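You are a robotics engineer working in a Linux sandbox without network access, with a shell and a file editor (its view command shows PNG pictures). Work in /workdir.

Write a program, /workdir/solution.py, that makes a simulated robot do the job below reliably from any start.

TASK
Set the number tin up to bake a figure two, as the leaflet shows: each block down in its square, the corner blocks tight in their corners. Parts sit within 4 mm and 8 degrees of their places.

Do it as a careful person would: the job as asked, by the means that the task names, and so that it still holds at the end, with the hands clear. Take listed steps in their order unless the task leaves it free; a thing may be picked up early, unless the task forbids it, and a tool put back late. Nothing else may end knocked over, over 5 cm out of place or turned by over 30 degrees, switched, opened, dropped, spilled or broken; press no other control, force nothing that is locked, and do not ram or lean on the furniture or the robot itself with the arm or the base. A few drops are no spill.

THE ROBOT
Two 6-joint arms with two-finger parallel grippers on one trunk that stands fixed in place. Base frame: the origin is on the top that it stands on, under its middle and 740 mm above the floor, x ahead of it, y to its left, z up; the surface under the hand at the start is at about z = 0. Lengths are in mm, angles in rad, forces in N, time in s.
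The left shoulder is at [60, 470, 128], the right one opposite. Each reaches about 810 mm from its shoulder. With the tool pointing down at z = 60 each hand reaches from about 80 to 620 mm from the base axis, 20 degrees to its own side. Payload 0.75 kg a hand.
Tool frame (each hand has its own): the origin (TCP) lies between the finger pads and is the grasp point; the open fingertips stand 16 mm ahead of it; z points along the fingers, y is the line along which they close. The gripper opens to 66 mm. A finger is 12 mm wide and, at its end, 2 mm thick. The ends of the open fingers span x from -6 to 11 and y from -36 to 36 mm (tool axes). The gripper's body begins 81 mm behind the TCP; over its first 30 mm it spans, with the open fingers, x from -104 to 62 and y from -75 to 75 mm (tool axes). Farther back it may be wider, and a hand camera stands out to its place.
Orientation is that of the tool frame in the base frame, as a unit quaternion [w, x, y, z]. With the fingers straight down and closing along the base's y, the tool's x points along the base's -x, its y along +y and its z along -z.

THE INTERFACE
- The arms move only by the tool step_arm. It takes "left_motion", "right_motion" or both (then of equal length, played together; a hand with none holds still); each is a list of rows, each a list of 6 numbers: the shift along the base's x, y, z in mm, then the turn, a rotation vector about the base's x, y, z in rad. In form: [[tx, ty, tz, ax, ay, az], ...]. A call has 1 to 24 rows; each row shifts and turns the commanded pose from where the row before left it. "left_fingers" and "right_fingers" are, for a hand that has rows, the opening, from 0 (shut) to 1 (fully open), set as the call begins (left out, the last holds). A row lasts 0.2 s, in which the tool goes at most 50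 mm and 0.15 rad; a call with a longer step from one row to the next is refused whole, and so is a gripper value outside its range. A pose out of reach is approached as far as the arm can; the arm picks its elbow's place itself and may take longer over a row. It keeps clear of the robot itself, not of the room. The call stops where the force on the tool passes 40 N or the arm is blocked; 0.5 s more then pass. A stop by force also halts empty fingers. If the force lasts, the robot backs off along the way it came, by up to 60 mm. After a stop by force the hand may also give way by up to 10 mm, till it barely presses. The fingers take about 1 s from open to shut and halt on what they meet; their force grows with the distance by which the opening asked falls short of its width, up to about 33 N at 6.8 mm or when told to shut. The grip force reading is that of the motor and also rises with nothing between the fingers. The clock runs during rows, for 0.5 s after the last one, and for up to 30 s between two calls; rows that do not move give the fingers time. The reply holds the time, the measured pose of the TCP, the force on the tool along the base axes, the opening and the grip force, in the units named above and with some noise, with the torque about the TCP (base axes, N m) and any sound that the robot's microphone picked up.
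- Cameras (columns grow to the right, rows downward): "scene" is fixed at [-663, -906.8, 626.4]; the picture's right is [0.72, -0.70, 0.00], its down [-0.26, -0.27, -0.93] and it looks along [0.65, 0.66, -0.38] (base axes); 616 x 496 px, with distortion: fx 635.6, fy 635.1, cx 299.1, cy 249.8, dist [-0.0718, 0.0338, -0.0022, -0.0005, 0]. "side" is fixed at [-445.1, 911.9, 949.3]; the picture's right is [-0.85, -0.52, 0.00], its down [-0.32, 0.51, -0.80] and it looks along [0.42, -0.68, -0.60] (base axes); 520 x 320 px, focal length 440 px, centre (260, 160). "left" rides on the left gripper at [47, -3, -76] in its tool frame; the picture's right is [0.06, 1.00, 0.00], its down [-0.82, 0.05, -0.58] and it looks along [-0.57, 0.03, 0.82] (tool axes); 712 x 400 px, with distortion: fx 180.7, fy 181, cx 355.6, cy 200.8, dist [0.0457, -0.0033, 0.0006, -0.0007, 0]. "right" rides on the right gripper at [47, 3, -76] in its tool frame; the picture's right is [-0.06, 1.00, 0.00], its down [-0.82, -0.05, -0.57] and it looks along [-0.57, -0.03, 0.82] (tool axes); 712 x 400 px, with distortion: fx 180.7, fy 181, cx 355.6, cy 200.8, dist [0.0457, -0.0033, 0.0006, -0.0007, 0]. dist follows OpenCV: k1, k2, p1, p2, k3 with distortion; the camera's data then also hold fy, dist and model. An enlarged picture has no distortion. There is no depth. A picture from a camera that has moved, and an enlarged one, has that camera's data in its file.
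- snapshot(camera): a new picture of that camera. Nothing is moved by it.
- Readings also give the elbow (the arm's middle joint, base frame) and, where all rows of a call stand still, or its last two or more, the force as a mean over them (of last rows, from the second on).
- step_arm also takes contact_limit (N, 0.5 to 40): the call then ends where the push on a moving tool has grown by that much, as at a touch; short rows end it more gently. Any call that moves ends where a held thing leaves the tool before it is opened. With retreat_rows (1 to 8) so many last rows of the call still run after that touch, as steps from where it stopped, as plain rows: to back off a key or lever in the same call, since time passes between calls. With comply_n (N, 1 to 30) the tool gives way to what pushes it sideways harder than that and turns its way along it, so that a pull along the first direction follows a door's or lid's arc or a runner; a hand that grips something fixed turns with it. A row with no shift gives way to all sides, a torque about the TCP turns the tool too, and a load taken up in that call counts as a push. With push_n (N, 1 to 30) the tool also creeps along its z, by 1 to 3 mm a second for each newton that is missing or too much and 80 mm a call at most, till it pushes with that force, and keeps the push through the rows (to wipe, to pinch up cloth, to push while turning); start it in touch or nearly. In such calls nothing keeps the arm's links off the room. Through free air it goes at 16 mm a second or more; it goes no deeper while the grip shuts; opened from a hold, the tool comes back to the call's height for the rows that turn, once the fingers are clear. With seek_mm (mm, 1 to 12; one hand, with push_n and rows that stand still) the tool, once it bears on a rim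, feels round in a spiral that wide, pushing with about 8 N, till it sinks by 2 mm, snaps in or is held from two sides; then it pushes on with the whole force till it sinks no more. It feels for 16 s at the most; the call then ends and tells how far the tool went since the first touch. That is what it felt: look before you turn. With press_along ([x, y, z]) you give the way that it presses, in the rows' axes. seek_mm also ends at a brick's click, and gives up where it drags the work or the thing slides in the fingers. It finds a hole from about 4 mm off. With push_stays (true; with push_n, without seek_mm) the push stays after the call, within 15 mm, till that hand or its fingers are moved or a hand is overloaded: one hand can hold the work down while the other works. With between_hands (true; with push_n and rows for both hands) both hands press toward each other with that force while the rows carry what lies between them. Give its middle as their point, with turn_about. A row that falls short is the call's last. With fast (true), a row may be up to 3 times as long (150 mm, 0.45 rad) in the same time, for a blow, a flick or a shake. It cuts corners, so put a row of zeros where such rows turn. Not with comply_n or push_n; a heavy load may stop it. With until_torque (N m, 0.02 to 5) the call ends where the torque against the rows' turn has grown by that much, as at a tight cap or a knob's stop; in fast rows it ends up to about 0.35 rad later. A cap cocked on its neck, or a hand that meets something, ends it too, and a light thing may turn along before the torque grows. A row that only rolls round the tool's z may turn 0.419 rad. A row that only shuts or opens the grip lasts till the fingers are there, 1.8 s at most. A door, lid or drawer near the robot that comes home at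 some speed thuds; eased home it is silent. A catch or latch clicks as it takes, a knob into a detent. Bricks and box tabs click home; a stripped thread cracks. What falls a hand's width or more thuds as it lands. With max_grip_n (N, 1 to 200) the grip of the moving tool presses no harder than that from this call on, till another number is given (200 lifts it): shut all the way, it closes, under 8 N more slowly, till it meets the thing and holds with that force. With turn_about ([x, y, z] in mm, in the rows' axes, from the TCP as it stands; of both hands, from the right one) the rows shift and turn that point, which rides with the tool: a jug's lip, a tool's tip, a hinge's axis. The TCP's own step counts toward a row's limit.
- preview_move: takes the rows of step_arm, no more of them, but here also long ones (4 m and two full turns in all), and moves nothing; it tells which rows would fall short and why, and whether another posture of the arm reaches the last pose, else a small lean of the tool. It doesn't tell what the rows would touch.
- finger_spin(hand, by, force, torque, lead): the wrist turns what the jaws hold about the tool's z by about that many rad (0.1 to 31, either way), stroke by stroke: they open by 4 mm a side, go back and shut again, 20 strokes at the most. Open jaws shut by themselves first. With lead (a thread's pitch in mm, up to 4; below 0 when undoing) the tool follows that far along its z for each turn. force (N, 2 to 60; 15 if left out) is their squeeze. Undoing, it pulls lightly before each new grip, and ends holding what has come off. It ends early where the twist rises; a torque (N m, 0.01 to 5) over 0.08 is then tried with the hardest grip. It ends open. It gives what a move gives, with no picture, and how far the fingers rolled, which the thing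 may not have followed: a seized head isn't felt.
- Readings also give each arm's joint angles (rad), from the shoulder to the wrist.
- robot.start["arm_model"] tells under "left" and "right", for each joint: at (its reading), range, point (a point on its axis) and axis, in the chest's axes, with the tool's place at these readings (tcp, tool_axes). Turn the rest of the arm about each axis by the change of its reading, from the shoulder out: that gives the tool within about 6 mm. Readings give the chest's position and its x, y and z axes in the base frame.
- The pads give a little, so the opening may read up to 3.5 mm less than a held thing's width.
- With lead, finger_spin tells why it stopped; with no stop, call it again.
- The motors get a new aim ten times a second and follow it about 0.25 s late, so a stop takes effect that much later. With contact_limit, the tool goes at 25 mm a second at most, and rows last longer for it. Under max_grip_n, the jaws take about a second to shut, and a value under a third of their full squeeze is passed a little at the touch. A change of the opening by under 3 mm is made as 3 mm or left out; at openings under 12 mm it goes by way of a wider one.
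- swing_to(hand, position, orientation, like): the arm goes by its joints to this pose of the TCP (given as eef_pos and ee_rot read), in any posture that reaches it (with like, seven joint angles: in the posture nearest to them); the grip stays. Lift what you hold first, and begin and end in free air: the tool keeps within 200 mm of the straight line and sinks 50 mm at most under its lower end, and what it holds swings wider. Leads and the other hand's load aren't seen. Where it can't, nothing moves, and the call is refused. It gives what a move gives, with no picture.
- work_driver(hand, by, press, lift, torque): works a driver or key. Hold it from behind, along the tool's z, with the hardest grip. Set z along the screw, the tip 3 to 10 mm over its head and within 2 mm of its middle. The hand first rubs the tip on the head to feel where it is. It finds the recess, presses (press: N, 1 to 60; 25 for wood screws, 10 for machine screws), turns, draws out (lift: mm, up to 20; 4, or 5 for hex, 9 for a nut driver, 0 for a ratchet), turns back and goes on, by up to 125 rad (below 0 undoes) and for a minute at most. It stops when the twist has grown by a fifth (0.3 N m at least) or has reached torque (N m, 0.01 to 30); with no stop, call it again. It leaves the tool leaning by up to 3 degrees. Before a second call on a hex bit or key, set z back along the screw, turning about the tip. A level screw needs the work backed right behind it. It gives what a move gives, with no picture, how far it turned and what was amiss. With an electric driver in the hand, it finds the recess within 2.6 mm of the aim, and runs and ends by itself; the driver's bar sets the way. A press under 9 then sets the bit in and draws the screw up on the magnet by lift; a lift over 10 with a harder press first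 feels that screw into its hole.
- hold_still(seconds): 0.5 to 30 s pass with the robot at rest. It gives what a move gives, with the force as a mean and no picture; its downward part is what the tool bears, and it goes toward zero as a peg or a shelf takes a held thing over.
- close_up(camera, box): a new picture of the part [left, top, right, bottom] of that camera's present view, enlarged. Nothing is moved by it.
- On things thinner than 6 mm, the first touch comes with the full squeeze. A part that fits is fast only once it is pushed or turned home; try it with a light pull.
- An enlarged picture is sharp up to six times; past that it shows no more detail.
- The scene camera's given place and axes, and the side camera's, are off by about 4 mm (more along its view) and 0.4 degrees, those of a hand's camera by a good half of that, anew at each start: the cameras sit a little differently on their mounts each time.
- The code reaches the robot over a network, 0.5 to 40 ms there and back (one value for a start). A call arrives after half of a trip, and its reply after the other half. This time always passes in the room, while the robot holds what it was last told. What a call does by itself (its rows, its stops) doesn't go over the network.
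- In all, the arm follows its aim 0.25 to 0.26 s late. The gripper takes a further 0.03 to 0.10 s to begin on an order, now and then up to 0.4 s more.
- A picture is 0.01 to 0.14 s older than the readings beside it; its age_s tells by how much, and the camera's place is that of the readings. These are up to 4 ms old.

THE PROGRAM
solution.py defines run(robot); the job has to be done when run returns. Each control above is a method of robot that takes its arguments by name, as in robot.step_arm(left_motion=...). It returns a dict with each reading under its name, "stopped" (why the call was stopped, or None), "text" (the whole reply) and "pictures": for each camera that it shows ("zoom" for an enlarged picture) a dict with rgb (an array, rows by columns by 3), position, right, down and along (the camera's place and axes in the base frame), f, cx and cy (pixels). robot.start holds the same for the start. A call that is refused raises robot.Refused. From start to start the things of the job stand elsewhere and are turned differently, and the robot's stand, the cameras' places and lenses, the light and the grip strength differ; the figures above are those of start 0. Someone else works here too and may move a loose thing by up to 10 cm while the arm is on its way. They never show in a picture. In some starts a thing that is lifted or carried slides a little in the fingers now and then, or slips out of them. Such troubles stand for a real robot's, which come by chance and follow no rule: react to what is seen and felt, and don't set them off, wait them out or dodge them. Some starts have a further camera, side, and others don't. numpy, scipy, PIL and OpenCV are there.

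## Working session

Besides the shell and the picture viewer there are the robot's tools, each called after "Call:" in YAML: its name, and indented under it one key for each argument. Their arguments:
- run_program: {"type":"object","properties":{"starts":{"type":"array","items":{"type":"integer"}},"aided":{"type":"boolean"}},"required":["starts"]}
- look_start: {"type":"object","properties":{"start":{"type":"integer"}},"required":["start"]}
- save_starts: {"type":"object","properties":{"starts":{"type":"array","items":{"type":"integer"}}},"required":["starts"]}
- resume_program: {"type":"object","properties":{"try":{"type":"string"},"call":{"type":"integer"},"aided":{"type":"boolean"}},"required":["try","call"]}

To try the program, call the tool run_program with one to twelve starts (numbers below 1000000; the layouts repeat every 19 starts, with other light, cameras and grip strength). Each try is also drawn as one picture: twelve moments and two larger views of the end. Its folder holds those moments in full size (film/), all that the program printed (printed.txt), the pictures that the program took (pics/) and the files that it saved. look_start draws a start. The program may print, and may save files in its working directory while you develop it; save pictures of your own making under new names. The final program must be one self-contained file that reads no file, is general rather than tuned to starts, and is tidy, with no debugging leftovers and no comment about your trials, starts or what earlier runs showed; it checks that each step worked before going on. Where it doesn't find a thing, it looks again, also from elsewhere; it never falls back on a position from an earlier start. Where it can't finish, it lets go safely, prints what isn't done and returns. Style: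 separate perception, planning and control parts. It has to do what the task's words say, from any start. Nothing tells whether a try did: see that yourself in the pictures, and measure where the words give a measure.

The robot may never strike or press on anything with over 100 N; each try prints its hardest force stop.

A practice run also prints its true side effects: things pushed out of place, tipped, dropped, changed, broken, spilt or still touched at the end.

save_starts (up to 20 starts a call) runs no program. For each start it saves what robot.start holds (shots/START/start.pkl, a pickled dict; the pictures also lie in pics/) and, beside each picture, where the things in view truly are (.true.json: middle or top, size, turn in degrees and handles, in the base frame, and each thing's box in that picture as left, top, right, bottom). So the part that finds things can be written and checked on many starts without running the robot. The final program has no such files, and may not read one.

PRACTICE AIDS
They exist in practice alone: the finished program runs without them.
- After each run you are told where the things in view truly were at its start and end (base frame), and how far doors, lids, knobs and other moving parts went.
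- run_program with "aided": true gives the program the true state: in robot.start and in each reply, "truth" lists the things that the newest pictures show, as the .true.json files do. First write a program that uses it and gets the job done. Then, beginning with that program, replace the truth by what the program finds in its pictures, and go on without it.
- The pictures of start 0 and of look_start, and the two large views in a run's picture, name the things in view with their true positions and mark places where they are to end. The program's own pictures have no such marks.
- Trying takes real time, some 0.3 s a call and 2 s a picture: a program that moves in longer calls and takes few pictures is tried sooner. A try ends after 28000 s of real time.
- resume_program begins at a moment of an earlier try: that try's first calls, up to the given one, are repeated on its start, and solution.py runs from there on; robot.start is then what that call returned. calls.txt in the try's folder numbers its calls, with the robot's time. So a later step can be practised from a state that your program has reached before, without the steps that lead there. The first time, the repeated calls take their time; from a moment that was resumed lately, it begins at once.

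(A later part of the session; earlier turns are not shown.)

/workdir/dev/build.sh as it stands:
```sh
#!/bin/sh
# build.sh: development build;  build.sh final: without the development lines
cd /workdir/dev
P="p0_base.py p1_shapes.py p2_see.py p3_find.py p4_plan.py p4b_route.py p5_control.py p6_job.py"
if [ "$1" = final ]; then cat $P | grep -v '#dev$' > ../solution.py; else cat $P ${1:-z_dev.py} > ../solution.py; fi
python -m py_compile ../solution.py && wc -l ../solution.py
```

```bash
cd /workdir/dev; cat p4_plan.py p4b_route.py
```

```text
# ======================================================================================
# Planning
# ======================================================================================

DOWN = np.diag([-1.0, 1.0, -1.0])           # the tool pointing down and closing along y
PAD = np.array([3.0, 0.0, 8.0])             # where the fingers hold a knob's middle
CAMERA = np.array([47.0, 0.0, -76.0])       # the hand's camera, in the tool's frame
CAMERA_AXES = np.array([[0, -0.82, -0.57], [1, 0, 0], [0, -0.57, 0.82]])
SIGHT = unit([-0.1, 0.0, 1.0])              # the middle of what the fingers leave it to see
KNOB_OPENING = 38.0                         # of the fingers on their way round a knob
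KNOB_GRIP = 58.5                            # how high on a block they hold it
CARRY = 94.0                                # the height of a carried block's underside

JOINT_LOW = np.array([-2.9, -1.2, 0.3, -2.0, 0.3, -2.85])
JOINT_HIGH = np.array([2.9, 1.33, 2.7, 2.0, 2.12, 2.85])


class Hand:
    """An arm's geometry, and its hand's bias.

    The joints are counted alike for both arms: swing, lean, bend, roll, pitch and spin.
    """

    def __init__(self, side, model, chest):
        points = np.array(model["point"], float)
        self.side, self.outward = side, np.sign(points[1, 1]) * Y
        self.shoulder = points[1] + chest
        self.upper, self.fore = length(points[3] - points[1]), length(points[5] - points[3])
        self.wrist = length(model["tcp"] - points[5])
        self.bias = Bias()

    def reading_at(self, joints):
        swing, lean, bend, roll, pitch, spin = np.moveaxis(joints, -1, 0)
        upper = about(Z, swing) @ about(Y, lean)
        fore = upper @ about(Y, bend)
        tool = fore @ about(Z, roll) @ about(Y, pitch) @ about(Z, spin)
        return pose(self.shoulder + self.upper * upper[..., 2] + self.fore * fore[..., 2]
                    + self.wrist * tool[..., 2], tool)

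    def joints_at(self, reading):
        wrist = reading[..., :3, 3] - self.wrist * reading[..., :3, 2] - self.shoulder
        swing = np.arctan2(wrist[..., 1], wrist[..., 0])
        bend = np.arccos(np.clip((dot(wrist, wrist) - self.upper ** 2 - self.fore ** 2)
                                 / (2 * self.upper * self.fore), -1, 1))
        lean = angle_between(wrist, Z) - np.arctan2(self.fore * np.sin(bend),
                                                    self.upper + self.fore * np.cos(bend))
        rest = about(Y, -lean - bend) @ about(Z, -swing) @ reading[..., :3, :3]
        return np.stack([swing, lean, bend, np.arctan2(rest[..., 1, 2], rest[..., 0, 2]),
                         np.arccos(np.clip(rest[..., 2, 2], -1, 1)),
                         np.arctan2(rest[..., 2, 1], -rest[..., 2, 0])], -1)

    def tool_at(self, joints):
        return self.bias.true(self.reading_at(joints))

    def joints_for(self, tool):
        return self.joints_at(self.bias.as_read(tool))

    def strain(self, tool):
        """How awkward poses of the tool are for the arm; infinite where they are out of reach."""
        joints = self.joints_for(tool)
        margins = np.minimum(joints - JOINT_LOW, JOINT_HIGH - joints)
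        cost = np.sum(np.maximum(1 - margins / 0.3, 0) ** 2, -1) + 0.5 * joints[..., 3] ** 2
        return np.where(margins.min(-1) > 0, cost, np.inf)


def skin(xs, ys, zs, step=22):
    """Points all over the surface of a box."""
    spans = [np.linspace(a, b, int(np.ceil((b - a) / step)) + 1) for a, b in (xs, ys, zs)]
    points = grid(*spans)
    return points[np.any((points == points[0]) | (points == points[-1]), 1)]


GRIPPER_BODY = np.vstack([
    skin((-24, 30), (-75, 75), (-92, -63)),         # the fingers' rail
    skin((40, 62), (-12, 12), (-88, -66)),          # the camera
    skin((-30, 30), (-24, 24), (-225, -100), 32),   # the motors up to the wrist
    skin((-112, -60), (-22, 22), (-130, -90))])     # the housing opposite the camera


FINGER = fingers_shape(0).solids[0].wire
GRIPPER = np.vstack([FINGER, FINGER * (1, -1, 1), GRIPPER_BODY])
GRIPPER_SIDES = np.repeat((0.5, -0.5, 0), (len(FINGER), len(FINGER), len(GRIPPER_BODY)))
GRIPPER_ROOM = np.where(GRIPPER_SIDES, 2 + 0.08 * (FINGER_TIP - GRIPPER[:, 2]), 9.0)


def gripper_points(tools, openings):
    """Points all over the gripper, for each of these poses and openings."""
    apart = np.multiply.outer(openings, GRIPPER_SIDES)
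    return apply(tools, GRIPPER) + apart[..., None] * tools[..., None, :3, 1]


def robot_itself(hands):
    """The post in the middle and the bases of the arms."""
    ring = compass(12)
    solids = [Solid.prism(48 * ring, 0, 105),
              Solid(np.vstack([24 * ring + (0, 0, 100), 24 * ring + (-190, 0, 600)]))]
    for hand in hands:
        foot = hand.shoulder * (1, 1, 0)
        solids += [Solid.prism(foot + 108 * ring, 0, 12), Solid.prism(foot + 72 * ring, 0, 80),
                   Solid.prism(foot + 50 * ring, 0, 420)]
    return [Thing(Shape([solid], lines_of(solid, 500, 0)), np.eye(4)) for solid in solids]


def room_around(points, things, floor=0.0, enough=25.0):
    """How far points are from the floor and from the nearest thing, if nearer than enough."""
    flat = points.reshape(-1, 3)
    room = np.minimum(flat[:, 2] - floor, enough)
    for thing in things:
        corners = apply(thing.pose, thing.shape.corners)
        near = np.flatnonzero(flat[:, 2] < corners[:, 2].max() + enough)
        for axis in (1, 0):
            values, span = flat[near, axis], corners[:, axis]
            near = near[(values > span.min() - enough) & (values < span.max() + enough)]
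        room[near] = np.minimum(room[near], thing.distance(flat[near]))
    return room.reshape(points.shape[:-1])


def gripper_room(tools, openings, things, floor=0.0):
    """By how many mm the gripper has more room than it needs, at each of these poses."""
    return np.min(room_around(gripper_points(tools, openings), things, floor) - GRIPPER_ROOM, -1)


def crowding(room):
    return np.where(room < 0, np.inf, 2 * np.maximum(1 - room / 8, 0) ** 2)


def tool_attitudes(tilts, count=24):
    """The tool turned all round the upright, and tilted about the line along which it closes.

    At a tilt above 0 its camera is on the lower side. Returns the rotations and their tilts.
    """
    azimuth, tilt = grid(np.arange(count) * 2 * np.pi / count, np.array(tilts) * DEG).T
    return about(Z, azimuth) @ DOWN @ about(Y, -tilt), tilt


def plan_look(hand, now, target, distance, things, lowest=120.0, prefer=None):
    """A pose of the tool from which its camera sees a point from above, or None."""
    attitudes, _ = tool_attitudes((-15, 0, 10, 20, 30, 40, 50))
    tools = pose(target - attitudes @ (CAMERA + distance * SIGHT), attitudes)
    way = np.abs(hand.joints_for(tools) - hand.joints_for(now)).max(1)
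    cost = (hand.strain(tools) + (angle_between(attitudes @ SIGHT, -Z) / 0.4) ** 2 + 0.3 * way
            + crowding(gripper_room(tools, FULL_OPENING, things) - 8))
    if prefer is not None:
        cost += 8 * angle_between(attitudes[:, :, 0] * (1, 1, 0), prefer) ** 2
    cost[tools[:, 2, 3] < lowest] = np.inf
    return tools[np.argmin(cost)] if np.isfinite(cost.min()) else None


def plan_travel(hand, now, goal, opening, load, things):
    """The joints along a clear way between two poses; load is a thing in the tool's frame."""
    def way_over(stops):
        joints = hand.joints_for(np.array(stops))
        legs = [np.linspace(a, b, 2 + int(np.abs(b - a).max() / 0.03))[1:]
                for a, b in zip(joints, joints[1:])]
        return np.vstack([joints[:1], *legs])

    def least_room(joints):
        tools = hand.tool_at(joints)
        room = gripper_room(tools, opening, things)
        if load is not None:
            carried = apply(tools @ load.pose, load.shape.wire)
            room = np.minimum(room, room_around(carried, things).min(1) - 3)
        return np.min(room - np.minimum(min(room[0], room[-1]) - 2, 5))

    def raised(tool, by):
        """The tool higher up, and drawn in as far as the arm needs it to get there."""
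        inward = unit((hand.shoulder - tool[:3, 3]) * (1, 1, 0))
        tools = shifted(tool, by * Z + np.outer((0, 15, 30, 60, 100), inward))
        return next(iter(tools[np.isfinite(hand.strain(tools))]), tool)

    routes = [[now, goal]] + [[now, raised(now, by), raised(goal, by), goal] for by in (25, 60, 110)]
    routes.append([now, raised(now, 60), resting_pose(hand), raised(goal, 60), goal])
    return next((way for way in map(way_over, routes) if least_room(way) >= 0), None)


def resting_pose(hand):
    """High up at the hand's own side, out of the other one's way."""
    return pose(hand.shoulder * (1, 1, 0) + (230, 0, 290), DOWN)



@dataclass(frozen=True, eq=False)
class Place:
    """Where a block belongs in the tin.

    home tells, for the tin's x and y, on which side it has a wall or a neighbour to meet.
    A block whose place is tight on both sides goes in twisted.
    """
    name: str
    shape: BlockShape
    cell: tuple
    yaw: float
    home: tuple
    twist: float = 0.0

    @property
    def pose(self):
        return flat_pose(self.cell[0] * PITCH, self.cell[1] * PITCH, TIN_FLOOR, self.yaw)

    def entry(self, height, share=1.0):
        """The block on its way in: clear of all sides at share 1, over its place at share 0."""
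        at = turned(self.pose, Z * self.twist * share, apply(self.pose, self.shape.knob))
        outline = self.shape.body.corners
        jut = np.max(apply(at, outline)[:, :2] * self.home, 0) \
            - np.max(apply(self.pose, outline)[:, :2] * self.home, 0)
        least = 0.5 if self.shape is CORNER else 0.0
        gap = least + (4.0 - least) * share
        return shifted(at, (*(-(jut + gap) * self.home), height - TIN_FLOOR))

    def miss(self, at):
        """By which shift and turn a block's pose in the tin's frame is off this place."""
        return difference(self.pose, self.shape.nearest_twin(at, self.pose)[0])


FIGURE_TWO = (
    Place("upper left square", SQUARE, (1, 1), 0, (0, 1)),
    Place("upper middle square", SQUARE, (1, 0), 0, (0, 1)),
    Place("lower right square", SQUARE, (-1, -1), 0, (0, -1)),
    Place("lower middle square", SQUARE, (-1, 0), 0, (0, -1)),
    Place("top left corner", CORNER, (2, 1), 180 * DEG, (1, 1), -30 * DEG),
    Place("top right corner", CORNER, (2, -1), 90 * DEG, (1, -1)),
    Place("middle left corner", CORNER, (0, 1), 180 * DEG, (1, 1)),
    Place("middle right corner", CORNER, (0, -1), 0, (-1, -1)))


@dataclass
class Grasps:
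    """Poses of the tool in a block's frame, each with the width held and a cost; or just one."""
    tools: np.ndarray
    widths: np.ndarray
    costs: np.ndarray

    @property
    def openings(self):
        return np.where(self.widths > KNOB_OPENING, FULL_OPENING, KNOB_OPENING)

    def __getitem__(self, which):
        return Grasps(self.tools[which], self.widths[which], self.costs[which])


@lru_cache
def grasps_of(shape):
    """All ways to hold a block: by its knob or, if it lies awkwardly, by its body."""
    attitudes, tilts = tool_attitudes((-60, -45, -30, -15, 0, 10, 20, 30, 45, 60, 75))
    tools = [pose(shape.knob + KNOB_GRIP * Z, attitudes)]
    widths = [np.full(len(tilts), 2 * KNOB_RADIUS)]
    costs = [np.maximum(np.abs(tilts) / (45 * DEG), 1) ** 2 - 1]
    tips = shape.knob + 0.55 * (shape.body.corners[:len(shape.body.corners) // 2] - shape.knob)
    pinches = [(Z, (*tip[:2], BLOCK_TOP / 2), BLOCK_TOP, 0) for tip in tips]
    if shape is SQUARE:
        pinches += [(axis, shape.middle, 2 * BLOCK_HALF, 8) for axis in (X, Y)]
    for axis, point, width, short in pinches:
        for closing in (axis, -axis):
            attitudes = turn_between(Y, closing) @ about(Y, np.arange(24) * 15 * DEG)
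            tools.append(pose(point - short * attitudes[:, :, 2], attitudes))
            widths.append(np.full(24, width))
            costs.append(np.full(24, 2.0))
    grasps = Grasps(np.vstack(tools) @ pose(-PAD), np.concatenate(widths), np.concatenate(costs))

    by_knob = grasps.widths < KNOB_OPENING
    room = np.inf
    for back in (0, 8, 16, 24, 32):
        points = gripper_points(backed(grasps.tools, back), grasps.widths + 1)
        body, _, head, neck = (solid.distance(points) for solid in shape.solids)
        body[np.outer(~by_knob, GRIPPER_SIDES != 0)] = np.inf
        knob = np.where(by_knob[:, None], np.inf, np.minimum(head, neck))
        room = np.minimum(room, np.min(np.minimum(body, knob) - GRIPPER_ROOM, 1))
    grasps.costs += np.maximum(1 - room / 2, 0)
    return grasps[room > -0.5]


def backed(tool, by):
    """The tool drawn back along its fingers."""
    return tool @ pose(-by * Z)


def pose_costs(hand, tools, openings, things, floor, ways):
    """What it costs a hand to be at each of these poses, and at those that ways(poses) adds."""
    costs = (angle_between(tools[..., :3, 2], -Z) / (30 * DEG)) ** 2
    costs[costs > 5] = np.inf
    possible = np.isfinite(costs)
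    costs[possible] += np.max([hand.strain(way) for way in ways(tools[possible], possible)], 0)
    possible = np.isfinite(costs)
    openings = np.broadcast_to(openings, costs.shape)[possible]
    costs[possible] += crowding(np.min([gripper_room(way, openings, things, floor)
                                        for way in ways(tools[possible], possible)[:2]], 0))
    return costs


def grasp_costs(hand, poses, grasps, things, floor=0.0):
    """What it costs to take a block up from, or to set it down at, each pose with each grasp."""
    def ways(tools, _):
        return tools, backed(tools, 30), backed(tools, 70), shifted(tools, CARRY * Z)

    tools = poses[..., None, :, :] @ grasps.tools
    return grasps.costs + pose_costs(hand, tools, grasps.openings, things, floor, ways)


def insert_costs(hand, place, grasps, scene, without):
    """What it costs to put a block into its place with each grasp."""
    stops = scene.tin.pose @ np.array([place.pose, place.entry(10), place.entry(CARRY)])
    inside = [block for block in scene.blocks if block is not without and scene.holds(block.middle)]
    things = [thing for thing in scene.obstacles() if thing not in scene.blocks] + inside
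    tools = stops[0] @ grasps.tools
    costs = pose_costs(hand, tools, grasps.openings, things, 0.0,
                       lambda _, which: stops[:, None] @ grasps.tools[which])
    costs += 2 * (angle_between(tools[:, :3, 2], -Z) / (30 * DEG)) ** 2
    costs[(grasps.widths > KNOB_OPENING) | (costs > 12)] = np.inf
    block = Thing(place.shape, stops[0])
    for i in np.flatnonzero(np.isfinite(costs)):
        costs[i] += 10 * np.exp(-lines_in_sight(tools[i], scene.tin, [block, *inside]) / 14)
        costs[i] += 4 * np.exp(-lines_in_sight(tools[i], block, [scene.tin, *inside]) / 8)
    return grasps.costs + costs


def lines_in_sight(tool, thing, others):
    """How many line points of a thing a hand would see from a pose, in the worst direction."""
    eye = apply(tool, CAMERA)
    points, tangents, *_ = thing.shape.lines_from(apply(inverse(thing.pose), eye))
    points = apply(thing.pose, points)
    right, down, along = ((apply(inverse(tool), points) - CAMERA) @ CAMERA_AXES).T
    seen = (np.abs(right) < 0.95 * along) & (down < 0) & (down > -1.05 * along)
    if isinstance(thing.shape, BlockShape):
        seen &= points[:, 2] < thing.pose[2, 3] + BLOCK_TOP - 0.01
    for other in (Thing(fingers_shape(2 * KNOB_RADIUS), tool), *others):
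        seen[seen] = ~other.hides(eye, points[seen], 0.5)
    level = tangents[seen, :2]
    return np.linalg.eigvalsh(level.T @ level)[0]


def parking_poses(shape, scene, without):
    """Poses at which a block can be set down for a new grasp, and what each costs."""
    things = scene.obstacles(without)
    upright, *lying = shape.resting_attitudes(12)
    inside = apply(scene.tin.pose, grid(np.arange(-100, 101, 25), (-46, -23, 0, 23, 46), [TIN_RIB]))
    poses = pose(inside[:, None] - upright @ shape.knob, upright).reshape(-1, 4, 4)
    room = room_around(apply(poses, shape.wire), things, -100).min(1)
    poses, costs = poses[room > 6], crowding(room[room > 6] - 6)

    outside = grid(np.arange(150, 400, 30), np.arange(-400, 401, 30), [30])
    room = room_around(outside, things, -200, 110)
    spots = []
    for side in (-1, 1, -1, 1):
        merit = np.where(outside[:, 1] * side > 0, room - np.abs(np.abs(outside[:, 1]) - 230) / 8, -np.inf)
        merit[room < 60] = -np.inf
        if np.isfinite(merit.max()) and not scene.holds(outside[np.argmax(merit)]):
            spots.append(outside[np.argmax(merit)])
            room = np.minimum(room, length(outside - spots[-1]) - 30)
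    attitudes = np.vstack([upright, *lying])
    heights = BOARD_TOP / 2 - np.min(attitudes[:, 2] @ (shape.corners - shape.middle).T, 1)
    for spot in spots:
        middles = spot * (1, 1, 0) + np.outer(heights, Z)
        poses = np.vstack([poses, pose(middles - attitudes @ shape.middle, attitudes)])
        costs = np.r_[costs, np.full(len(attitudes), 2.0)]
    return poses, costs


@dataclass
class Start:
    """How the move of a block begins. twin is that of its look-alike poses which is meant."""
    cost: float
    hand: Hand
    grasp: Grasps
    block: Thing
    twin: np.ndarray


class Route:
    """The cheapest chain of grasps and stops that takes one of some blocks to a place."""

    STOP_COST = 4.0

    def __init__(self, hands, scene, blocks, place):
        self.hands, self.scene, self.place = hands, scene, place
        self.grasps, self.block = grasps_of(place.shape), blocks[0]
        self.inserts = {hand: insert_costs(hand, place, self.grasps, scene, self.block) for hand in hands}
        self.start = self.cheapest(blocks, self.inserts)
        if self.start.cost > self.STOP_COST + 2:
            anyhow = {hand: np.zeros(len(self.grasps.costs)) for hand in hands}
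            self.block = self.cheapest(blocks, anyhow).block
            self.start = min(self.start, self.cheapest([self.block], self.parking[2]),
                             key=lambda start: start.cost)
        self.block = self.start.block

    def cheapest(self, blocks, onward):
        """The best start, given what it costs to go on with each grasp of each hand."""
        starts = []
        for block in blocks:
            twins, things = block.pose @ block.shape.symmetries, self.scene.obstacles(block)
            for hand in self.hands:
                costs = grasp_costs(hand, twins, self.grasps, things, block.lowest) + onward[hand]
                twin, grasp = np.unravel_index(np.argmin(costs), costs.shape)
                starts.append(Start(costs.min(), hand, self.grasps[grasp], block, twins[twin]))
        return min(starts, key=lambda start: start.cost)

    @cached_property
    def parking(self):
        """Poses to stop at, the cost of going on from each, and that by way of one with each grasp."""
        poses, fees = parking_poses(self.place.shape, self.scene, self.block)
        things = self.scene.obstacles(self.block)
        holds = {hand: grasp_costs(hand, poses, self.grasps, things) for hand in self.hands}
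        onward = self.inserts
        for _ in range(2):
            rest = self.STOP_COST + fees + np.min([holds[hand] + onward[hand] for hand in holds], (0, 2))
            onward = {hand: np.minimum(self.inserts[hand], np.min(holds[hand] + rest[:, None], 0))
                      for hand in holds}
        return poses, rest, onward

    def next_stop(self, hand, load, width):
        """Where to set down the block that a hand now holds; None for its place."""
        grasp = Grasps(inverse(load.pose)[None], np.array([width]), np.zeros(1))
        direct = insert_costs(hand, self.place, grasp, self.scene, self.block)[0]
        if direct < self.STOP_COST + 2:
            return None
        poses, rest, _ = self.parking
        costs = grasp_costs(hand, poses, grasp, self.scene.obstacles(self.block))[:, 0]
        costs += np.minimum(rest, 100)
        return None if direct <= costs.min() else poses[np.argmin(costs)]
```

```bash
cd /workdir/dev; cat p5_control.py p6_job.py z_dev.py devlib.py ed.py t14.py t15.py t10b.py t7.py
```

```text
# ======================================================================================
# Control
# ======================================================================================

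FRICTION = np.array([2.5, 15.5, 2.5, 3.5, 1.5, 3]) * 1e-3    # how far each joint trails its command
JITTER = 0.003                                      # by how much a joint's resting place varies
ROW_SHIFT, ROW_TURN = 34.0, 0.1                     # the most that a row of a way covers
STRIP = (178, 0, 534, 200)                          # the free part of a hand's picture


class Trouble(Exception):
    """A step did not go as planned."""


class Link:
    """The robot and its newest readings, which tell of both arms."""

    def __init__(self, robot):
        self.robot, self.readings = robot, robot.start

    def step(self, **orders):
        try:
            self.readings = self.robot.step_arm(**orders)
        except self.robot.Refused as refusal:
            raise Trouble(f"a move was refused: {refusal}") from refusal
        return self.readings["stopped"]


class Arm:
    """Moves one hand, leading each joint by what its friction makes it trail."""

    def __init__(self, link, hand):
        self.link, self.hand, self.side = link, hand, hand.side
        self.wanted = self.joints       # the joints that were last asked for
        self.command = self.joints      # what the motors were told for that
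        self.droop = np.zeros(6)        # by how much they stay short of it, friction apart
        self.touching = False
        self.load = None                # the block that it holds, in the tool's frame
        self.white = None               # the colour of grey things in its camera

    @property
    def reading(self):
        w, x, y, z = self.link.readings[f"{self.side}_ee_rot"]
        return pose(self.link.readings[f"{self.side}_eef_pos"],
                    Rotation.from_quat([x, y, z, w]).as_matrix())

    @property
    def tool(self):
        return self.hand.bias.true(self.reading)

    @property
    def aim(self):
        """The pose that was last asked for; it differs from the tool's while that presses."""
        return self.hand.tool_at(self.wanted)

    @property
    def joints(self):
        return self.hand.joints_at(self.reading)

    @property
    def opening(self):
        return float(self.link.readings[f"{self.side}_gripper_width"])

    def follow(self, way, touch=False):
        """Goes through rows of joints. With touch, the way may end against something.

        A free arm learns from each miss. One that touches something does not, so that it
        never presses harder from move to move.
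        """
        way = np.vstack([self.wanted, way])
        start, rows = self.joints, []
        lead = self.command - self.droop - self.wanted if self.touching else np.zeros(6)
        moving = np.minimum(np.ptp(way, axis=0) / JITTER, 1)
        for before, joints in zip(way, way[1:]):
            heading = np.sign(joints - before) * (np.abs(joints - before) > 1e-5)
            lead = np.where(heading, (1 - moving) * lead * self.touching + moving * heading * FRICTION, lead)
            command = joints + lead + self.droop
            shift, spin = difference(self.hand.reading_at(self.command), self.hand.reading_at(command))
            parts = int(max(length(shift) / 49, length(spin) / 0.148)) + 1
            rows += [(np.r_[shift, spin] / parts).tolist()] * parts
            self.command = command
        rows += [[0.0] * 6] * 2
        stopped = None
        for i in range(0, len(rows), 24):
            stopped = stopped or self.link.step(**{f"{self.side}_motion": rows[i:i + 24]})
        self.wanted, self.touching = way[-1], touch and not stopped
        if stopped:
            self.wanted, self.command = self.joints, self.joints + self.droop
            raise Trouble(f"the {self.side} arm was stopped: {stopped}")
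        if not touch:
            gain = min(0.45 + 2 * np.abs(self.joints - start).max(), 0.9)
            self.droop += gain * np.clip(self.wanted - self.joints, -0.03, 0.03)
            self.wanted = self.joints

    def travel(self, way):
        """Follows a finely spaced way of joints, easing in and out."""
        poses = self.hand.reading_at(way)
        steps = [difference(a, b) for a, b in zip(poses, poses[1:])]
        done = np.cumsum([0] + [max(length(shift) / ROW_SHIFT, length(spin) / ROW_TURN, 1e-6)
                                for shift, spin in steps])
        count = int(np.ceil(done[-1])) + 2
        pace = np.minimum(np.minimum(np.arange(count) + 1, count - np.arange(count)), 2)
        marks = np.cumsum(pace) / pace.sum() * done[-1]
        self.follow(np.stack([np.interp(marks, done, column) for column in way.T], -1))

    def move(self, *tools, step=20.0, touch=False):
        """Goes in straight lines through these poses of the tool, step mm a row."""
        at, poses = self.aim, []
        for tool in tools:
            shift, spin = difference(at, tool)
            count = int(np.ceil(max(length(shift) / step, length(spin) / (0.004 * step + 0.02), 1)))
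            poses += [blend(at, tool, (i + 1) / count) for i in range(count)]
            at = tool
        way = self.hand.joints_for(np.array(poses))
        if np.abs(np.diff(np.vstack([self.wanted, way]), axis=0)).max() > 1.0:
            raise Trouble(f"the {self.side} arm has no straight way there")
        self.follow(way, touch)

    def settle(self, tool, point, within, tries=3):
        """Moves to a pose, and again till a point of the tool's frame is level with its place.

        within tells by how many mm it may be off sideways and in height.
        """
        for _ in range(tries):
            miss = apply(self.tool, point) - apply(tool, point)
            if length(miss[:2]) > within[0] or abs(miss[2]) > within[1]:
                self.move(tool)

    def set_fingers(self, opening):
        self.link.step(**{f"{self.side}_motion": [[0.0] * 6] * 3,
                          f"{self.side}_fingers": opening / FULL_OPENING})
        if not self.touching:
            self.wanted = self.joints

    def look(self, box=STRIP):
        """A picture of the hand's camera: a part of it enlarged, or with box None all of it."""
        if box is None:
            picture = self.link.robot.snapshot(camera=self.side)["pictures"][self.side]
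        else:
            picture = self.link.robot.close_up(camera=self.side, box=list(box))["pictures"]["zoom"]
        opening = self.opening + (1.5 if self.load else 0)
        return View(picture, self.reading, opening, self.hand.bias, self.white)



# ======================================================================================
# The job
# ======================================================================================

class Job:
    def __init__(self, robot):
        link, start = Link(robot), robot.start
        self.hands = [Hand(side, start["arm_model"][side], np.array(start["chest position"]))
                      for side in ("left", "right")]
        self.arms = {hand: Arm(link, hand) for hand in self.hands}
        self.scene = Scene(robot_itself(self.hands))

    def travel(self, arm, tool):
        way = plan_travel(arm.hand, arm.aim, tool, arm.opening, arm.load, self.scene.obstacles())
        if way is None:
            raise Trouble(f"the {arm.side} arm has no clear way")
        arm.travel(way)

    def rest(self, arm):
        if length(arm.tool[:3, 3] - resting_pose(arm.hand)[:3, 3]) > 40:
            self.travel(arm, resting_pose(arm.hand))

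    def go(self, arm, tool):
        """Takes one hand to a pose, after the other one has made way."""
        for other in self.arms.values():
            if other is not arm:
                self.rest(other)
        self.travel(arm, tool)

    def look_at(self, arm, target, distance, lowest, prefer=None, box=STRIP):
        tool = plan_look(arm.hand, arm.tool, np.asarray(target, float), distance,
                         self.scene.obstacles(), lowest, prefer)
        if tool is None:
            raise Trouble(f"the {arm.side} hand cannot get a view of {np.round(target)}")
        self.go(arm, tool)
        return arm.look(box)

    def survey(self, arm):
        scene, out = self.scene, arm.hand.outward
        views = [self.look_at(arm, 280 * X + y * out, 370, 270, out) for y in (370, 200, 40)]
        arm.white = np.median([view.white for view in views], 0)
        arm.hand.bias.offset += find_fingers(views)
        views[-1].locate()
        fit = find_tin(views[-1], [])
        if fit is None:
            raise Trouble("no tin")
        scene.take_tin(views[-1], fit)
        if scene.leaflet is None:
            view = self.look_at(arm, scene.tin.pose[:3, 3] + 230 * X + 40 * out, 400, 285, -X, None)
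            fit = find_leaflet(view, scene.tin)
            print("leaflet", fit and (fit.pose[:3, 3].round(), fit.hits, fit.support))  #dev
            if fit is not None:
                scene.leaflet = Thing(LEAFLET, fit.pose)
        for view in views[::-1]:
            view.locate()
            scene.see_blocks(view)

    def find_again(self, arm, block):
        self.scene.see_blocks(arm.look())
        if block not in self.scene.blocks:
            raise Trouble(f"the {block.shape.name} is no longer where it was")

    def pick(self, arm, block, grasp):
        scene = self.scene
        arm.set_fingers(float(grasp.openings))
        self.go(arm, backed(block.pose @ grasp.tools, 70))
        for back in (25, 0):
            self.find_again(arm, block)
            arm.move(backed(block.pose @ grasp.tools, back))
        for _ in range(3):
            self.find_again(arm, block)
            miss = apply(inverse(arm.tool) @ block.pose @ grasp.tools, PAD) - PAD
            print("   grasp miss", miss.round(1))  #dev
            if np.all(np.abs(miss) < (1.5, 2.0, 2.0)):
                break
            arm.move(block.pose @ grasp.tools)
        arm.set_fingers(0)
        print("   width", arm.opening)  #dev
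        if abs(arm.opening - grasp.widths + 1) > 4:
            raise Trouble(f"the fingers missed the {block.shape.name}")
        scene.blocks.remove(block)
        arm.load = Thing(block.shape, inverse(arm.tool) @ block.pose)
        arm.move(shifted(arm.tool, Z * (CARRY - block.lowest)))
        scene.see_held(arm.look(), arm.load)

    def holding_at(self, arm, at):
        """The tool's pose that has the held block at a pose in the tin's frame."""
        return self.scene.tin.pose @ at @ inverse(arm.load.pose)

    def sight(self, arm, far=False):
        """Looks at the held block and the tin; returns the block's pose in the tin's frame."""
        view = arm.look()
        if not self.scene.see_held(view, arm.load):
            raise Trouble("the held block is not to be seen")
        if self.scene.see_tin(view, far, [Thing(arm.load.shape, view.tool @ arm.load.pose)]) is None:
            raise Trouble("the tin is not where it was")
        return self.scene.in_tin(view.tool @ arm.load.pose)

    def insert(self, arm, place):
        def bring(*poses, **how):
            arm.move(*(self.holding_at(arm, at) for at in poses), **how)

        def show(what, aim, far=False):
            at = self.sight(arm, far)
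            shift, spin = difference(aim, at)
            print(f"   {what}: off aim {shift.round(1)} {(spin / DEG).round(1)}; off place {place.miss(at)[0].round(1)} force {arm.link.readings[arm.side + '_contact_force']}")  #dev
            return at, shift, spin

        self.go(arm, self.holding_at(arm, place.entry(CARRY)))
        show("high", place.entry(CARRY), True)
        bring(place.entry(60))
        show("rim", place.entry(60))
        arm.settle(self.holding_at(arm, place.entry(57)), arm.load.pose[:3, 3], (1.5, 4))
        bring(place.entry(16), step=12)
        show("low", place.entry(16))
        bring(*(place.entry(11 + 5 * share, share) for share in (0.75, 0.5, 0.25, 0)), step=4)
        show("over", place.entry(11, 0))
        for attempt in range(4):
            arm.settle(self.holding_at(arm, place.entry(11, 0)), arm.load.pose[:3, 3], (0.7, 2.5))
            print("   settled", (self.scene.in_tin(arm.tool @ arm.load.pose)[:3, 3] - place.entry(11, 0)[:3, 3]).round(1))  #dev
            bring(place.entry(TIN_FLOOR - 2, 0), step=4, touch=True)
            print("   pressed", (self.scene.in_tin(arm.tool @ arm.load.pose)[:3, 3] - place.entry(TIN_FLOOR, 0)[:3, 3]).round(1))  #dev
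            if place.shape is CORNER:
                arm.move(shifted(arm.aim, rotate(self.scene.tin.pose, (*place.home, 0.5)) * 2), step=2, touch=True)
            show("down", place.pose)
            block = Thing(arm.load.shape, arm.tool @ arm.load.pose)
            arm.set_fingers(KNOB_OPENING)
            arm.load = None
            self.scene.blocks.append(block)
            view = arm.look()
            self.scene.see_tin(view, False)
            self.scene.see_block(view, block, 4)
            shift, spin = place.miss(self.scene.in_tin(block.pose))
            print("   opened", shift.round(1), (spin / DEG).round(1))  #dev
            if attempt == 3 or length(spin[:2]) < 2 * DEG and np.abs(shift[:2]).max() < 1.6:
                break
            arm.set_fingers(0)
            self.scene.blocks.remove(block)
            arm.load = Thing(block.shape, inverse(arm.tool) @ block.pose)
            arm.move(shifted(arm.tool, 6 * Z))
            show("again", place.entry(11, 0))
        arm.move(backed(arm.tool, 45))
        view = arm.look()
        self.scene.see_tin(view, False)
        self.scene.see_block(view, block, 3)
        shift, spin = place.miss(self.scene.in_tin(block.pose))
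        print("   released", shift.round(1), (spin / DEG).round(1))  #dev
        self.scene.placed[place] = block

    def release(self, arm):
        block = Thing(arm.load.shape, arm.tool @ arm.load.pose)
        arm.set_fingers(KNOB_OPENING if arm.opening < 25 else FULL_OPENING)
        arm.load = None
        self.scene.blocks.append(block)
        arm.move(backed(arm.tool, 45))
        return block

    def park(self, arm, at):
        scene = self.scene
        if scene.holds(at[:3, 3]):
            at = scene.in_tin(at)
            self.go(arm, self.holding_at(arm, shifted(at, (CARRY - TIN_RIB) * Z)))
            self.sight(arm, True)
            arm.move(*(self.holding_at(arm, shifted(at, height * Z)) for height in (55, 12)))
            self.sight(arm)
            tool = self.holding_at(arm, shifted(at, -1.5 * Z))
        else:
            tool = at @ inverse(arm.load.pose)
            self.go(arm, shifted(tool, CARRY * Z))
            arm.move(shifted(tool, 12 * Z))
        arm.move(tool, step=4, touch=True)
        self.release(arm)

    def advance(self, place):
        blocks = self.scene.loose(place.shape)
        route = Route(self.hands, self.scene, [b for b in blocks if self.scene.holds(b.middle)][:1] or blocks, place)
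        start = route.start
        print(f"{place.name}: {start.hand.side} cost {start.cost:.1f} width {start.grasp.widths} tilt {angle_between(start.grasp.tools[:3, 2], -Z) / DEG:.0f} from {route.block.middle.round()}")  #dev
        arm, start.block.pose = self.arms[start.hand], start.twin
        self.pick(arm, start.block, start.grasp)
        stop = route.next_stop(arm.hand, arm.load, start.grasp.widths)
        if stop is None:
            self.insert(arm, place)
        else:
            self.park(arm, stop)

    def run(self):
        for hand in self.hands[::-1]:
            self.survey(self.arms[hand])
        for _ in range(14):
            place = next((place for place in FIGURE_TWO if place not in self.scene.placed), None)
            if place is None:
                break
            try:
                self.advance(place)
            except Trouble as trouble:
                print("TROUBLE", trouble)
                for arm in self.arms.values():
                    if arm.load is not None:
                        return
                    if arm.tool[2, 3] < 140:
                        arm.set_fingers(KNOB_OPENING)
                        arm.move(backed(arm.tool, 70))
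                        self.scene.see_blocks(self.look_at(arm, arm.tool[:3, 3] * (1, 1, 0), 300, 150))
        for arm in self.arms.values():
            self.rest(arm)


def run(robot):
    Job(robot).run()


import pickle, time, traceback
class Rec:
    def __init__(s,robot): s.r=robot; s.start=robot.start; s.Refused=robot.Refused; s.last=robot.start; s.moves=[]; s.n=0
    def step_arm(s,**k):
        s.last=s.r.step_arm(**k); s.n+=1; s.moves.append((s.n,k,{a:b for a,b in s.last.items() if a!='pictures'})); return s.last
    def snapshot(s,**k): s.n+=1; s.pic=s.r.snapshot(**k); return s.pic
    def close_up(s,**k): s.n+=1; s.pic=s.r.close_up(**k); return s.pic
LOOKS=[]
_look=Arm.look
def look(arm,*a,**k):
    v=_look(arm,*a,**k); r=arm.link.robot; sc=JOB.scene; b=arm.hand.bias
    pic=dict(list(r.pic['pictures'].values())[0]); del pic['rgb']
    nm={SQUARE:'S',CORNER:'C',TIN:'T',LEAFLET:'L'}
    LOOKS.append(dict(n=r.n,side=arm.side,pic=pic,reading=v.reading,opening=v.opening,white=v.white,bias=(b.sag.copy(),b.rise,b.offset.copy()),
        things=[(nm[t.shape],t.pose.copy(),t in sc.placed.values()) for t in sc.things()],load=arm.load and (nm[arm.load.shape],arm.load.pose.copy()),truth=r.pic.get('truth')))
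    print(f'    [pic {r.n}]'); return v
Arm.look=look
def run(robot):
    global JOB
    import builtins
    robot=Rec(robot); out=open('log.txt','w'); keep=builtins.print; t0=time.time()
    def pr(*a):
        keep(*a,file=out); out.flush()
        if str(a[0]).startswith(('TROUBLE','Not done')): keep(*a)
    globals()['print']=pr
    np.set_printoptions(suppress=True)
    try:
        JOB=Job(robot); JOB.run()
    except Exception: keep(traceback.format_exc()[-900:]); pr(traceback.format_exc())
    keep('calls',robot.n,'looks',len(LOOKS),'real s',round(time.time()-t0))
    pickle.dump((LOOKS,robot.moves),open('log.pkl','wb'))
import sys,pickle,json,glob,time,os
sys.path.insert(0,'/workdir')
for f in sorted(glob.glob('/workdir/dev/p[0-9]*_*.py')): exec(compile(open(f).read(),f,'exec'))
from mont import mont
np.set_printoptions(precision=2,suppress=True,linewidth=200)
def rotq(q): return Rotation.from_quat([q[1],q[2],q[3],q[0]]).as_matrix()
def rview(r,h,p,offset=np.zeros(3)):
    T=pose(r[h+'_eef_pos'],rotq(r[h+'_ee_rot'])); return View(p,T,T@pose(offset),offset,r[h+'_gripper_width'])
def start(i): return pickle.load(open(f'/workdir/shots/{i}/start.pkl','rb'))
def canvas(v,k=1): return cv2.resize(v.rgb[:,:,::-1].astype(np.uint8),None,fx=k,fy=k,interpolation=cv2.INTER_CUBIC)
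def draw(im,v,shape,at,k=1,col=(0,0,255),obst=()):
    P=apply(at,shape.lines_from(apply(inverse(at),v.eye))[0])
    if obst is not None: P=P[v.sees(P,obst)]
    for u in (v.project(P)+.5)*k-.5:
        if abs(u).max()<5000: cv2.circle(im,(int(round(u[0]*4)),int(round(u[1]*4))),3,col,-1,cv2.LINE_AA,2)
def truth(s):
    out=[]
    for f in sorted(glob.glob(f'/workdir/shots/{s%19}/pics/000_*.true.json')):
        for t in json.load(open(f))['things']:
            if not any(o['name']==t['name'] and o['centre']==t['centre'] for o in out): out.append(t)
    return out
SH=dict(S=SQUARE,C=CORNER,T=TIN,L=LEAFLET)
def rundir(run): return glob.glob(f'/workdir/runs/{run}' if '_' in run else f'/workdir/runs/*_start{run}')[-1] if '_' in run else sorted(glob.glob(f'/workdir/runs/*_start{run}'))[-1]
def looks(run):
    d=rundir(run); fs=[f for f in sorted(glob.glob(d+'/pics/*.png'),key=lambda f:int(os.path.basename(f).split('_')[0])) if not os.path.basename(f).startswith('000')]
    L=pickle.load(open(d+'/log.pkl','rb'))[0]; assert len(L)==len(fs),(len(L),len(fs))
    return {l['n']:dict(l,file=f) for l,f in zip(L,fs)}
def replay(run,l):
    f=l['file']; b=Bias(); b.sag,b.rise,b.offset=l['bias']
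    v=View(dict(l['pic'],rgb=cv2.imread(f)[:,:,::-1]),l['reading'],l['opening'],b,l['white']); sc=Scene([])
    for k,p,pl in l['things']:
        t=Thing(SH[k],p.copy())
        if k=='T': sc.tin=t
        elif k=='L': sc.leaflet=t
        else:
            sc.blocks.append(t)
            if pl: sc.placed[len(sc.placed)]=t
    return v,sc,l['load'] and Thing(SH[l['load'][0]],l['load'][1].copy())
def drawfit(im,v,shape,at,obst,k=1):
    m=match_lines(v,shape,at,obst,0.8)
    if m is None: return
    pts,found=m.points,m.found&(np.abs(m.gaps)<m.reach/2)
    for u,f in zip((v.project(pts)+.5)*k-.5,found): cv2.circle(im,(int(round(u[0]*4)),int(round(u[1]*4))),4,(0,200,0) if f else (0,0,255),-1,cv2.LINE_AA,2)
def sub(f,a,b,n=1):
    s=open(f).read(); assert s.count(a)==n,(f,a,s.count(a)); open(f,'w').write(s.replace(a,b))
def between(f,a,b,new):
    s=open(f).read(); i=s.index(a); j=s.index(b,i) if b else len(s); open(f,'w').write(s[:i]+new+s[j:])
from devlib import *
run=sys.argv[1]; L=looks(run); ims=[]
for n in map(int,sys.argv[2:]):
    v,sc,load=replay(run,L[n]); im=canvas(v); held=[]
    if load:
        sc.see_held(v,load); held=[Thing(load.shape,v.tool@load.pose)]
        if sc.holds(held[0].middle): sc.see_tin(v,False,held)
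        held=[Thing(load.shape,v.tool@load.pose)]; drawfit(im,v,load.shape,held[0].pose,sc.things())
    else:
        for b in sc.blocks:
            if sc.shown_share(v,b)>0.4: sc.see_block(v,b); drawfit(im,v,b.shape,b.pose,sc.things(b))
    if sc.tin: drawfit(im,v,TIN,sc.tin.pose,sc.blocks+held)
    cv2.putText(im,str(n),(5,20),0,0.7,(0,255,255),2); ims.append(im)
cv2.imwrite('/tmp/v.png',mont(ims,2))
from devlib import *
run=sys.argv[1]; L=looks(run); ims=[]
for n in map(int,sys.argv[2:]):
    v,sc,load=replay(run,L[n]); k=3; im=canvas(v,k)
    if load: sc.see_held(v,load); at=v.tool@load.pose; sh=load.shape; ob=sc.things()
    else:
        b=min(sc.blocks,key=lambda b:length(b.middle-v.tool[:3,3])); sc.see_block(v,b); at=b.pose; sh=b.shape; ob=sc.things(b)
    drawfit(im,v,sh,at,ob,k); ims.append(im[150*k:400*k,220*k:520*k])
cv2.imwrite('/tmp/v.png',mont(ims,2))
from t10 import *
for st in map(int,sys.argv[1:]):
    hands,sc=world(st); out=[]
    for pl in FIGURE_TWO:
        t=time.time(); r=Route(hands,sc,sc.loose(pl.shape),pl); s=r.start; q=r.next_stop(s.hand,Thing(pl.shape,inverse(s.grasp.tools)),s.grasp.widths)
        az=np.arctan2(*(pl.pose@s.grasp.tools)[1::-1,0])/DEG
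        out.append(f'{s.hand.side[0]} {s.cost:.1f} t{angle_between(s.grasp.tools[:3,2],-Z)/DEG:.0f} '+(f'a{az:.0f}' if q is None else str(sc.in_tin(q)[:3,3].round()))+f' {time.time()-t:.1f}s'); s.block.pose=sc.tin.pose@pl.pose; sc.placed[pl]=s.block
    print(st,' | '.join(out))
from devlib import *
for s in range(19):
    T=truth(s)
    f=lambda n:' '.join(f"({t['centre'][0]:.0f},{t['centre'][1]:.0f},{t['centre'][2]:.0f}|{t['yaw']:.0f},{t['tilt']:.0f})" for t in T if t['name']==n)
    print(s,'T',f('number tin'),'L',f('number tin leaflet'),'\n   C',f('corner tin block'),'B',f('corner block board'),'\n   S',f('square tin block'),'B',f('square block board'))
```

View /workdir/start0/pics/000_scene.png

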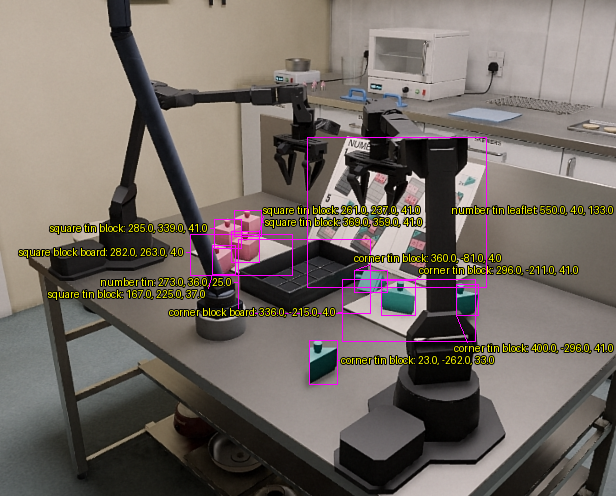

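```bash
cd /workdir/dev; ./build.sh; python t7.py; cat t10.py; ls ../runs
```

```text
1674 ../solution.py
0 T (273,36,25|-88,0) L (550,4,133|-90,0) 
   C (296,-211,41|158,0) (23,-262,33|-135,0) (360,-81,4|12,92) (400,-296,41|-25,0) B (336,-215,4|-91,0) 
   S (285,339,41|-168,0) (167,225,37|2,14) (369,359,41|12,0) (261,237,41|22,0) B (282,263,4|-88,0)
1 T (281,73,25|84,0) L (599,128,133|-92,0) 
   C (224,-106,38|-146,12) (133,-275,33|163,0) (430,-145,41|82,0) (429,-296,25|-19,90) B (350,-153,4|-81,0) 
   S (217,396,39|40,12) (282,257,41|-97,0) (321,362,41|103,0) (355,281,41|6,0) B (330,305,4|-90,0)
2 T (257,63,25|-93,0) L (557,86,133|-90,0) 
   C (287,-116,41|51,0) (212,-243,41|172,0) (412,-105,0|-72,90) (351,-267,41|-111,0) B (274,-169,4|-85,0) 
   S (229,398,41|-126,0) (196,241,41|-69,0) (339,414,41|115,0) (313,225,41|71,0) B (282,321,4|-88,0)
3 T (325,75,25|-90,0) L (598,71,133|-92,0) 
   C (282,-107,41|-90,0) (238,-295,33|-48,0) (378,-107,41|95,0) (378,-203,41|-175,0) B (330,-155,4|-90,0) 
   S (235,390,41|7,0) (280,207,41|-180,0) (333,327,41|91,0) (438,326,40|52,14) B (330,305,4|-90,0)
4 T (330,95,25|-88,0) L (595,109,133|-91,0) 
   C (304,-49,41|88,0) (258,-233,41|130,0) (412,-107,41|-59,0) (417,-233,41|-98,0) B (330,-155,4|-90,0) 
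   S (313,314,41|166,0) (311,238,41|88,0) (444,394,38|-103,14) (386,271,41|-176,0) B (330,305,4|-90,0)
5 T (273,38,25|88,0) L (539,16,133|-86,0) 
   C (282,-96,41|-21,0) (153,-329,0|119,90) (423,-152,27|159,87) (351,-215,41|20,0) B (279,-199,4|-88,0) 
   S (269,345,41|44,0) (177,184,41|61,0) (396,277,38|-85,14) (387,185,39|-158,14) B (279,252,4|-92,0)
6 T (201,-17,25|-88,0) L (476,-39,133|-96,0) 
   C (182,-207,41|-90,0) (203,-398,25|19,90) (275,-181,41|-39,0) (351,-330,37|0,14) B (230,-255,4|-90,0) 
   S (199,315,41|4,0) (138,154,41|-61,0) (304,235,41|39,0) (266,137,41|-106,0) B (236,218,4|-92,0)
7 T (325,75,25|-90,0) L (575,96,133|-91,0) 
   C (240,-56,41|96,0) (300,-237,41|-76,0) (367,-63,41|24,0) (420,-225,41|-104,0) B (330,-155,4|-90,0) 
   S (316,411,41|-113,0) (256,278,41|-27,0) (399,340,41|-7,0) (367,215,39|-112,15) B (325,327,4|-92,0)
8 T (202,28,25|-96,0) L (503,40,133|-90,0) 
   C (169,-188,41|130,0) (188,-282,41|108,0) (343,-192,41|-117,0) (269,-145,41|-60,0) B (241,-197,4|-87,0) 
   S (136,343,41|74,0) (113,208,38|108,12) (265,329,41|154,0) (261,209,41|-90,0) B (230,255,4|-90,0)
9 T (306,28,25|-93,0) L (576,-22,133|-89,0) 
   C (201,-91,25|-118,90) (232,-328,33|-66,0) (317,-209,41|-102,0) (402,-289,41|-16,0) B (324,-207,4|-110,0) 
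   S (300,329,41|-88,0) (257,238,41|-84,0) (423,291,41|77,0) (371,217,41|-94,0) B (326,268,4|-94,0)
10 T (325,75,25|-90,0) L (600,111,133|-89,0) 
   C (287,-118,41|-100,0) (208,-305,33|-104,0) (435,-64,41|-43,0) (410,-164,41|-57,0) B (330,-155,4|-90,0) 
   S (228,398,39|-139,12) (267,233,41|166,0) (397,394,41|-108,0) (409,204,38|-100,14) B (345,315,4|-88,0)
11 T (251,77,25|-90,0) L (533,88,133|-94,0) 
   C (248,-131,41|27,0) (164,-284,37|63,13) (353,-71,41|-135,18) (395,-235,37|6,13) B (275,-175,4|-90,0) 
   S (232,353,41|-86,0) (193,257,41|31,0) (389,401,40|37,14) (315,230,41|-23,0) B (280,305,4|-90,0)
12 T (268,9,25|-90,0) L (525,8,133|-90,0) 
   C (183,-158,41|177,0) (188,-334,33|78,0) (384,-167,41|-85,0) (377,-307,41|-85,0) B (280,-205,4|-90,0) 
   S (219,355,41|69,0) (195,255,41|14,0) (300,314,41|145,0) (317,157,41|34,0) B (266,254,4|-103,0)
13 T (325,16,25|-87,0) L (587,16,133|-90,0) 
   C (312,-204,41|164,0) (270,-299,41|118,0) (410,-108,36|86,12) (423,-276,41|39,0) B (355,-228,4|-95,0) 
   S (253,354,41|-47,0) (270,270,41|151,0) (389,326,41|134,0) (424,173,41|172,0) B (337,257,4|-91,0)
14 T (301,26,25|-86,0) L (592,58,133|-88,0) 
   C (285,-192,41|-13,0) (198,-353,0|149,90) (475,-138,25|138,90) (378,-253,41|-175,0) B (330,-205,4|-90,0) 
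   S (307,298,41|-16,0) (241,210,41|-52,0) (439,324,38|160,12) (433,199,39|104,17) B (323,247,4|-90,0)
15 T (271,-6,25|91,0) L (548,-21,133|-91,0) 
   C (251,-209,41|13,0) (159,-326,33|35,0) (323,-158,41|96,0) (377,-290,41|-23,0) B (276,-207,4|-89,0) 
   S (251,339,41|-76,0) (271,173,41|23,0) (336,340,41|-9,0) (378,223,41|-66,0) B (280,255,4|-90,0)
16 T (317,18,25|-92,0) L (582,92,133|-88,0) 
   C (243,-137,41|-139,0) (198,-346,33|-148,0) (341,-146,41|99,0) (383,-278,41|8,0) B (297,-197,4|-86,0) 
   S (280,259,41|-156,0) (260,171,40|151,14) (400,330,41|97,0) (392,213,41|-168,0) B (328,292,4|-68,0)
17 T (316,-25,25|-84,0) L (584,-53,133|-92,0) 
   C (253,-182,37|-139,12) (287,-384,41|-100,0) (335,-316,41|-69,0) (446,-351,41|-58,0) B (338,-273,4|-73,0) 
   S (233,317,39|-175,20) (236,148,41|178,0) (388,320,38|123,11) (349,204,41|-115,0) B (330,205,4|-90,0)
18 T (325,-46,25|-86,0) L (594,-72,133|-89,0) 
   C (260,-230,41|99,0) (219,-381,33|-11,0) (385,-226,41|106,0) (442,-330,41|-64,0) B (347,-282,4|-79,0) 
   S (290,320,38|-108,13) (269,97,40|-55,14) (379,211,41|115,0) (376,134,41|-93,0) B (330,205,4|-90,0)
from devlib import *
def truth_pose(t):
    shape=SQUARE if t['name'][0]=='s' else CORNER
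    return Thing(shape,flat_pose(*t['centre'][:2],max(t['foot_top_z'][0],0),t['yaw']*DEG))
def world(st):
    s=start(st%19); hands=[Hand(h,s['arm_model'][h],np.array(s['chest position'])) for h in ('left','right')]
    sc=Scene(robot_itself(hands)); tr={t['name']:t for t in truth(st)}; t=tr['number tin leaflet']; u=tr['number tin']
    sc.leaflet=Thing(LEAFLET,flat_pose(*t['centre'][:2],0,(t['yaw']+90)*DEG)@pose((-96.5,0,0))); sc.tin=Thing(TIN,flat_pose(*u['centre'][:2],0,wrap(u['yaw']+90,180)*DEG))
    sc.blocks=[truth_pose(t) for t in truth(st) if t['name'].endswith('tin block')]
    return hands,sc
if __name__=='__main__':
  print(len(GRIPPER),[(len(g.tools),np.unique(g.widths,return_counts=True)) for g in (grasps_of(SQUARE),grasps_of(CORNER))])
  for st in map(int,sys.argv[1:]):
    hands,sc=world(st); out=[]
    for pl in FIGURE_TWO:
        t=time.time(); opts=[(Route(hands,sc,b,pl).start(False),b) for b in sc.loose(pl.shape)]
        (c,h,g,tw),b=min(opts,key=lambda o:o[0][0]); s=f'{h.side[0]} {c:.1f} t{angle_between(g.tools[:3,2],-Z)/DEG:.0f} ({time.time()-t:.1f}s)'
        if c>7:
            t=time.time(); r=Route(hands,sc,b,pl); c,h,g,tw=r.start(True); q=r.next_stop(h,g); s+=f' -> {h.side[0]} {c:.1f} {None if q is None else sc.in_tin(q)[:3,3].round()} n{len(r.parking[0])} ({time.time()-t:.1f}s)'
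        out.append(s); b.pose=sc.tin.pose@pl.pose; sc.placed[pl]=b
    print(st,' | '.join(out))
002_start4
003_start4
004_start1
005_start4
006_start4
007_start4
008_start4
009_start19
009_start20
009_start21
009_start22
009_start23
009_start24
009_start25
009_start26
009_start27
009_start28
010_start12
011_start12
011_start25
011_start27
```

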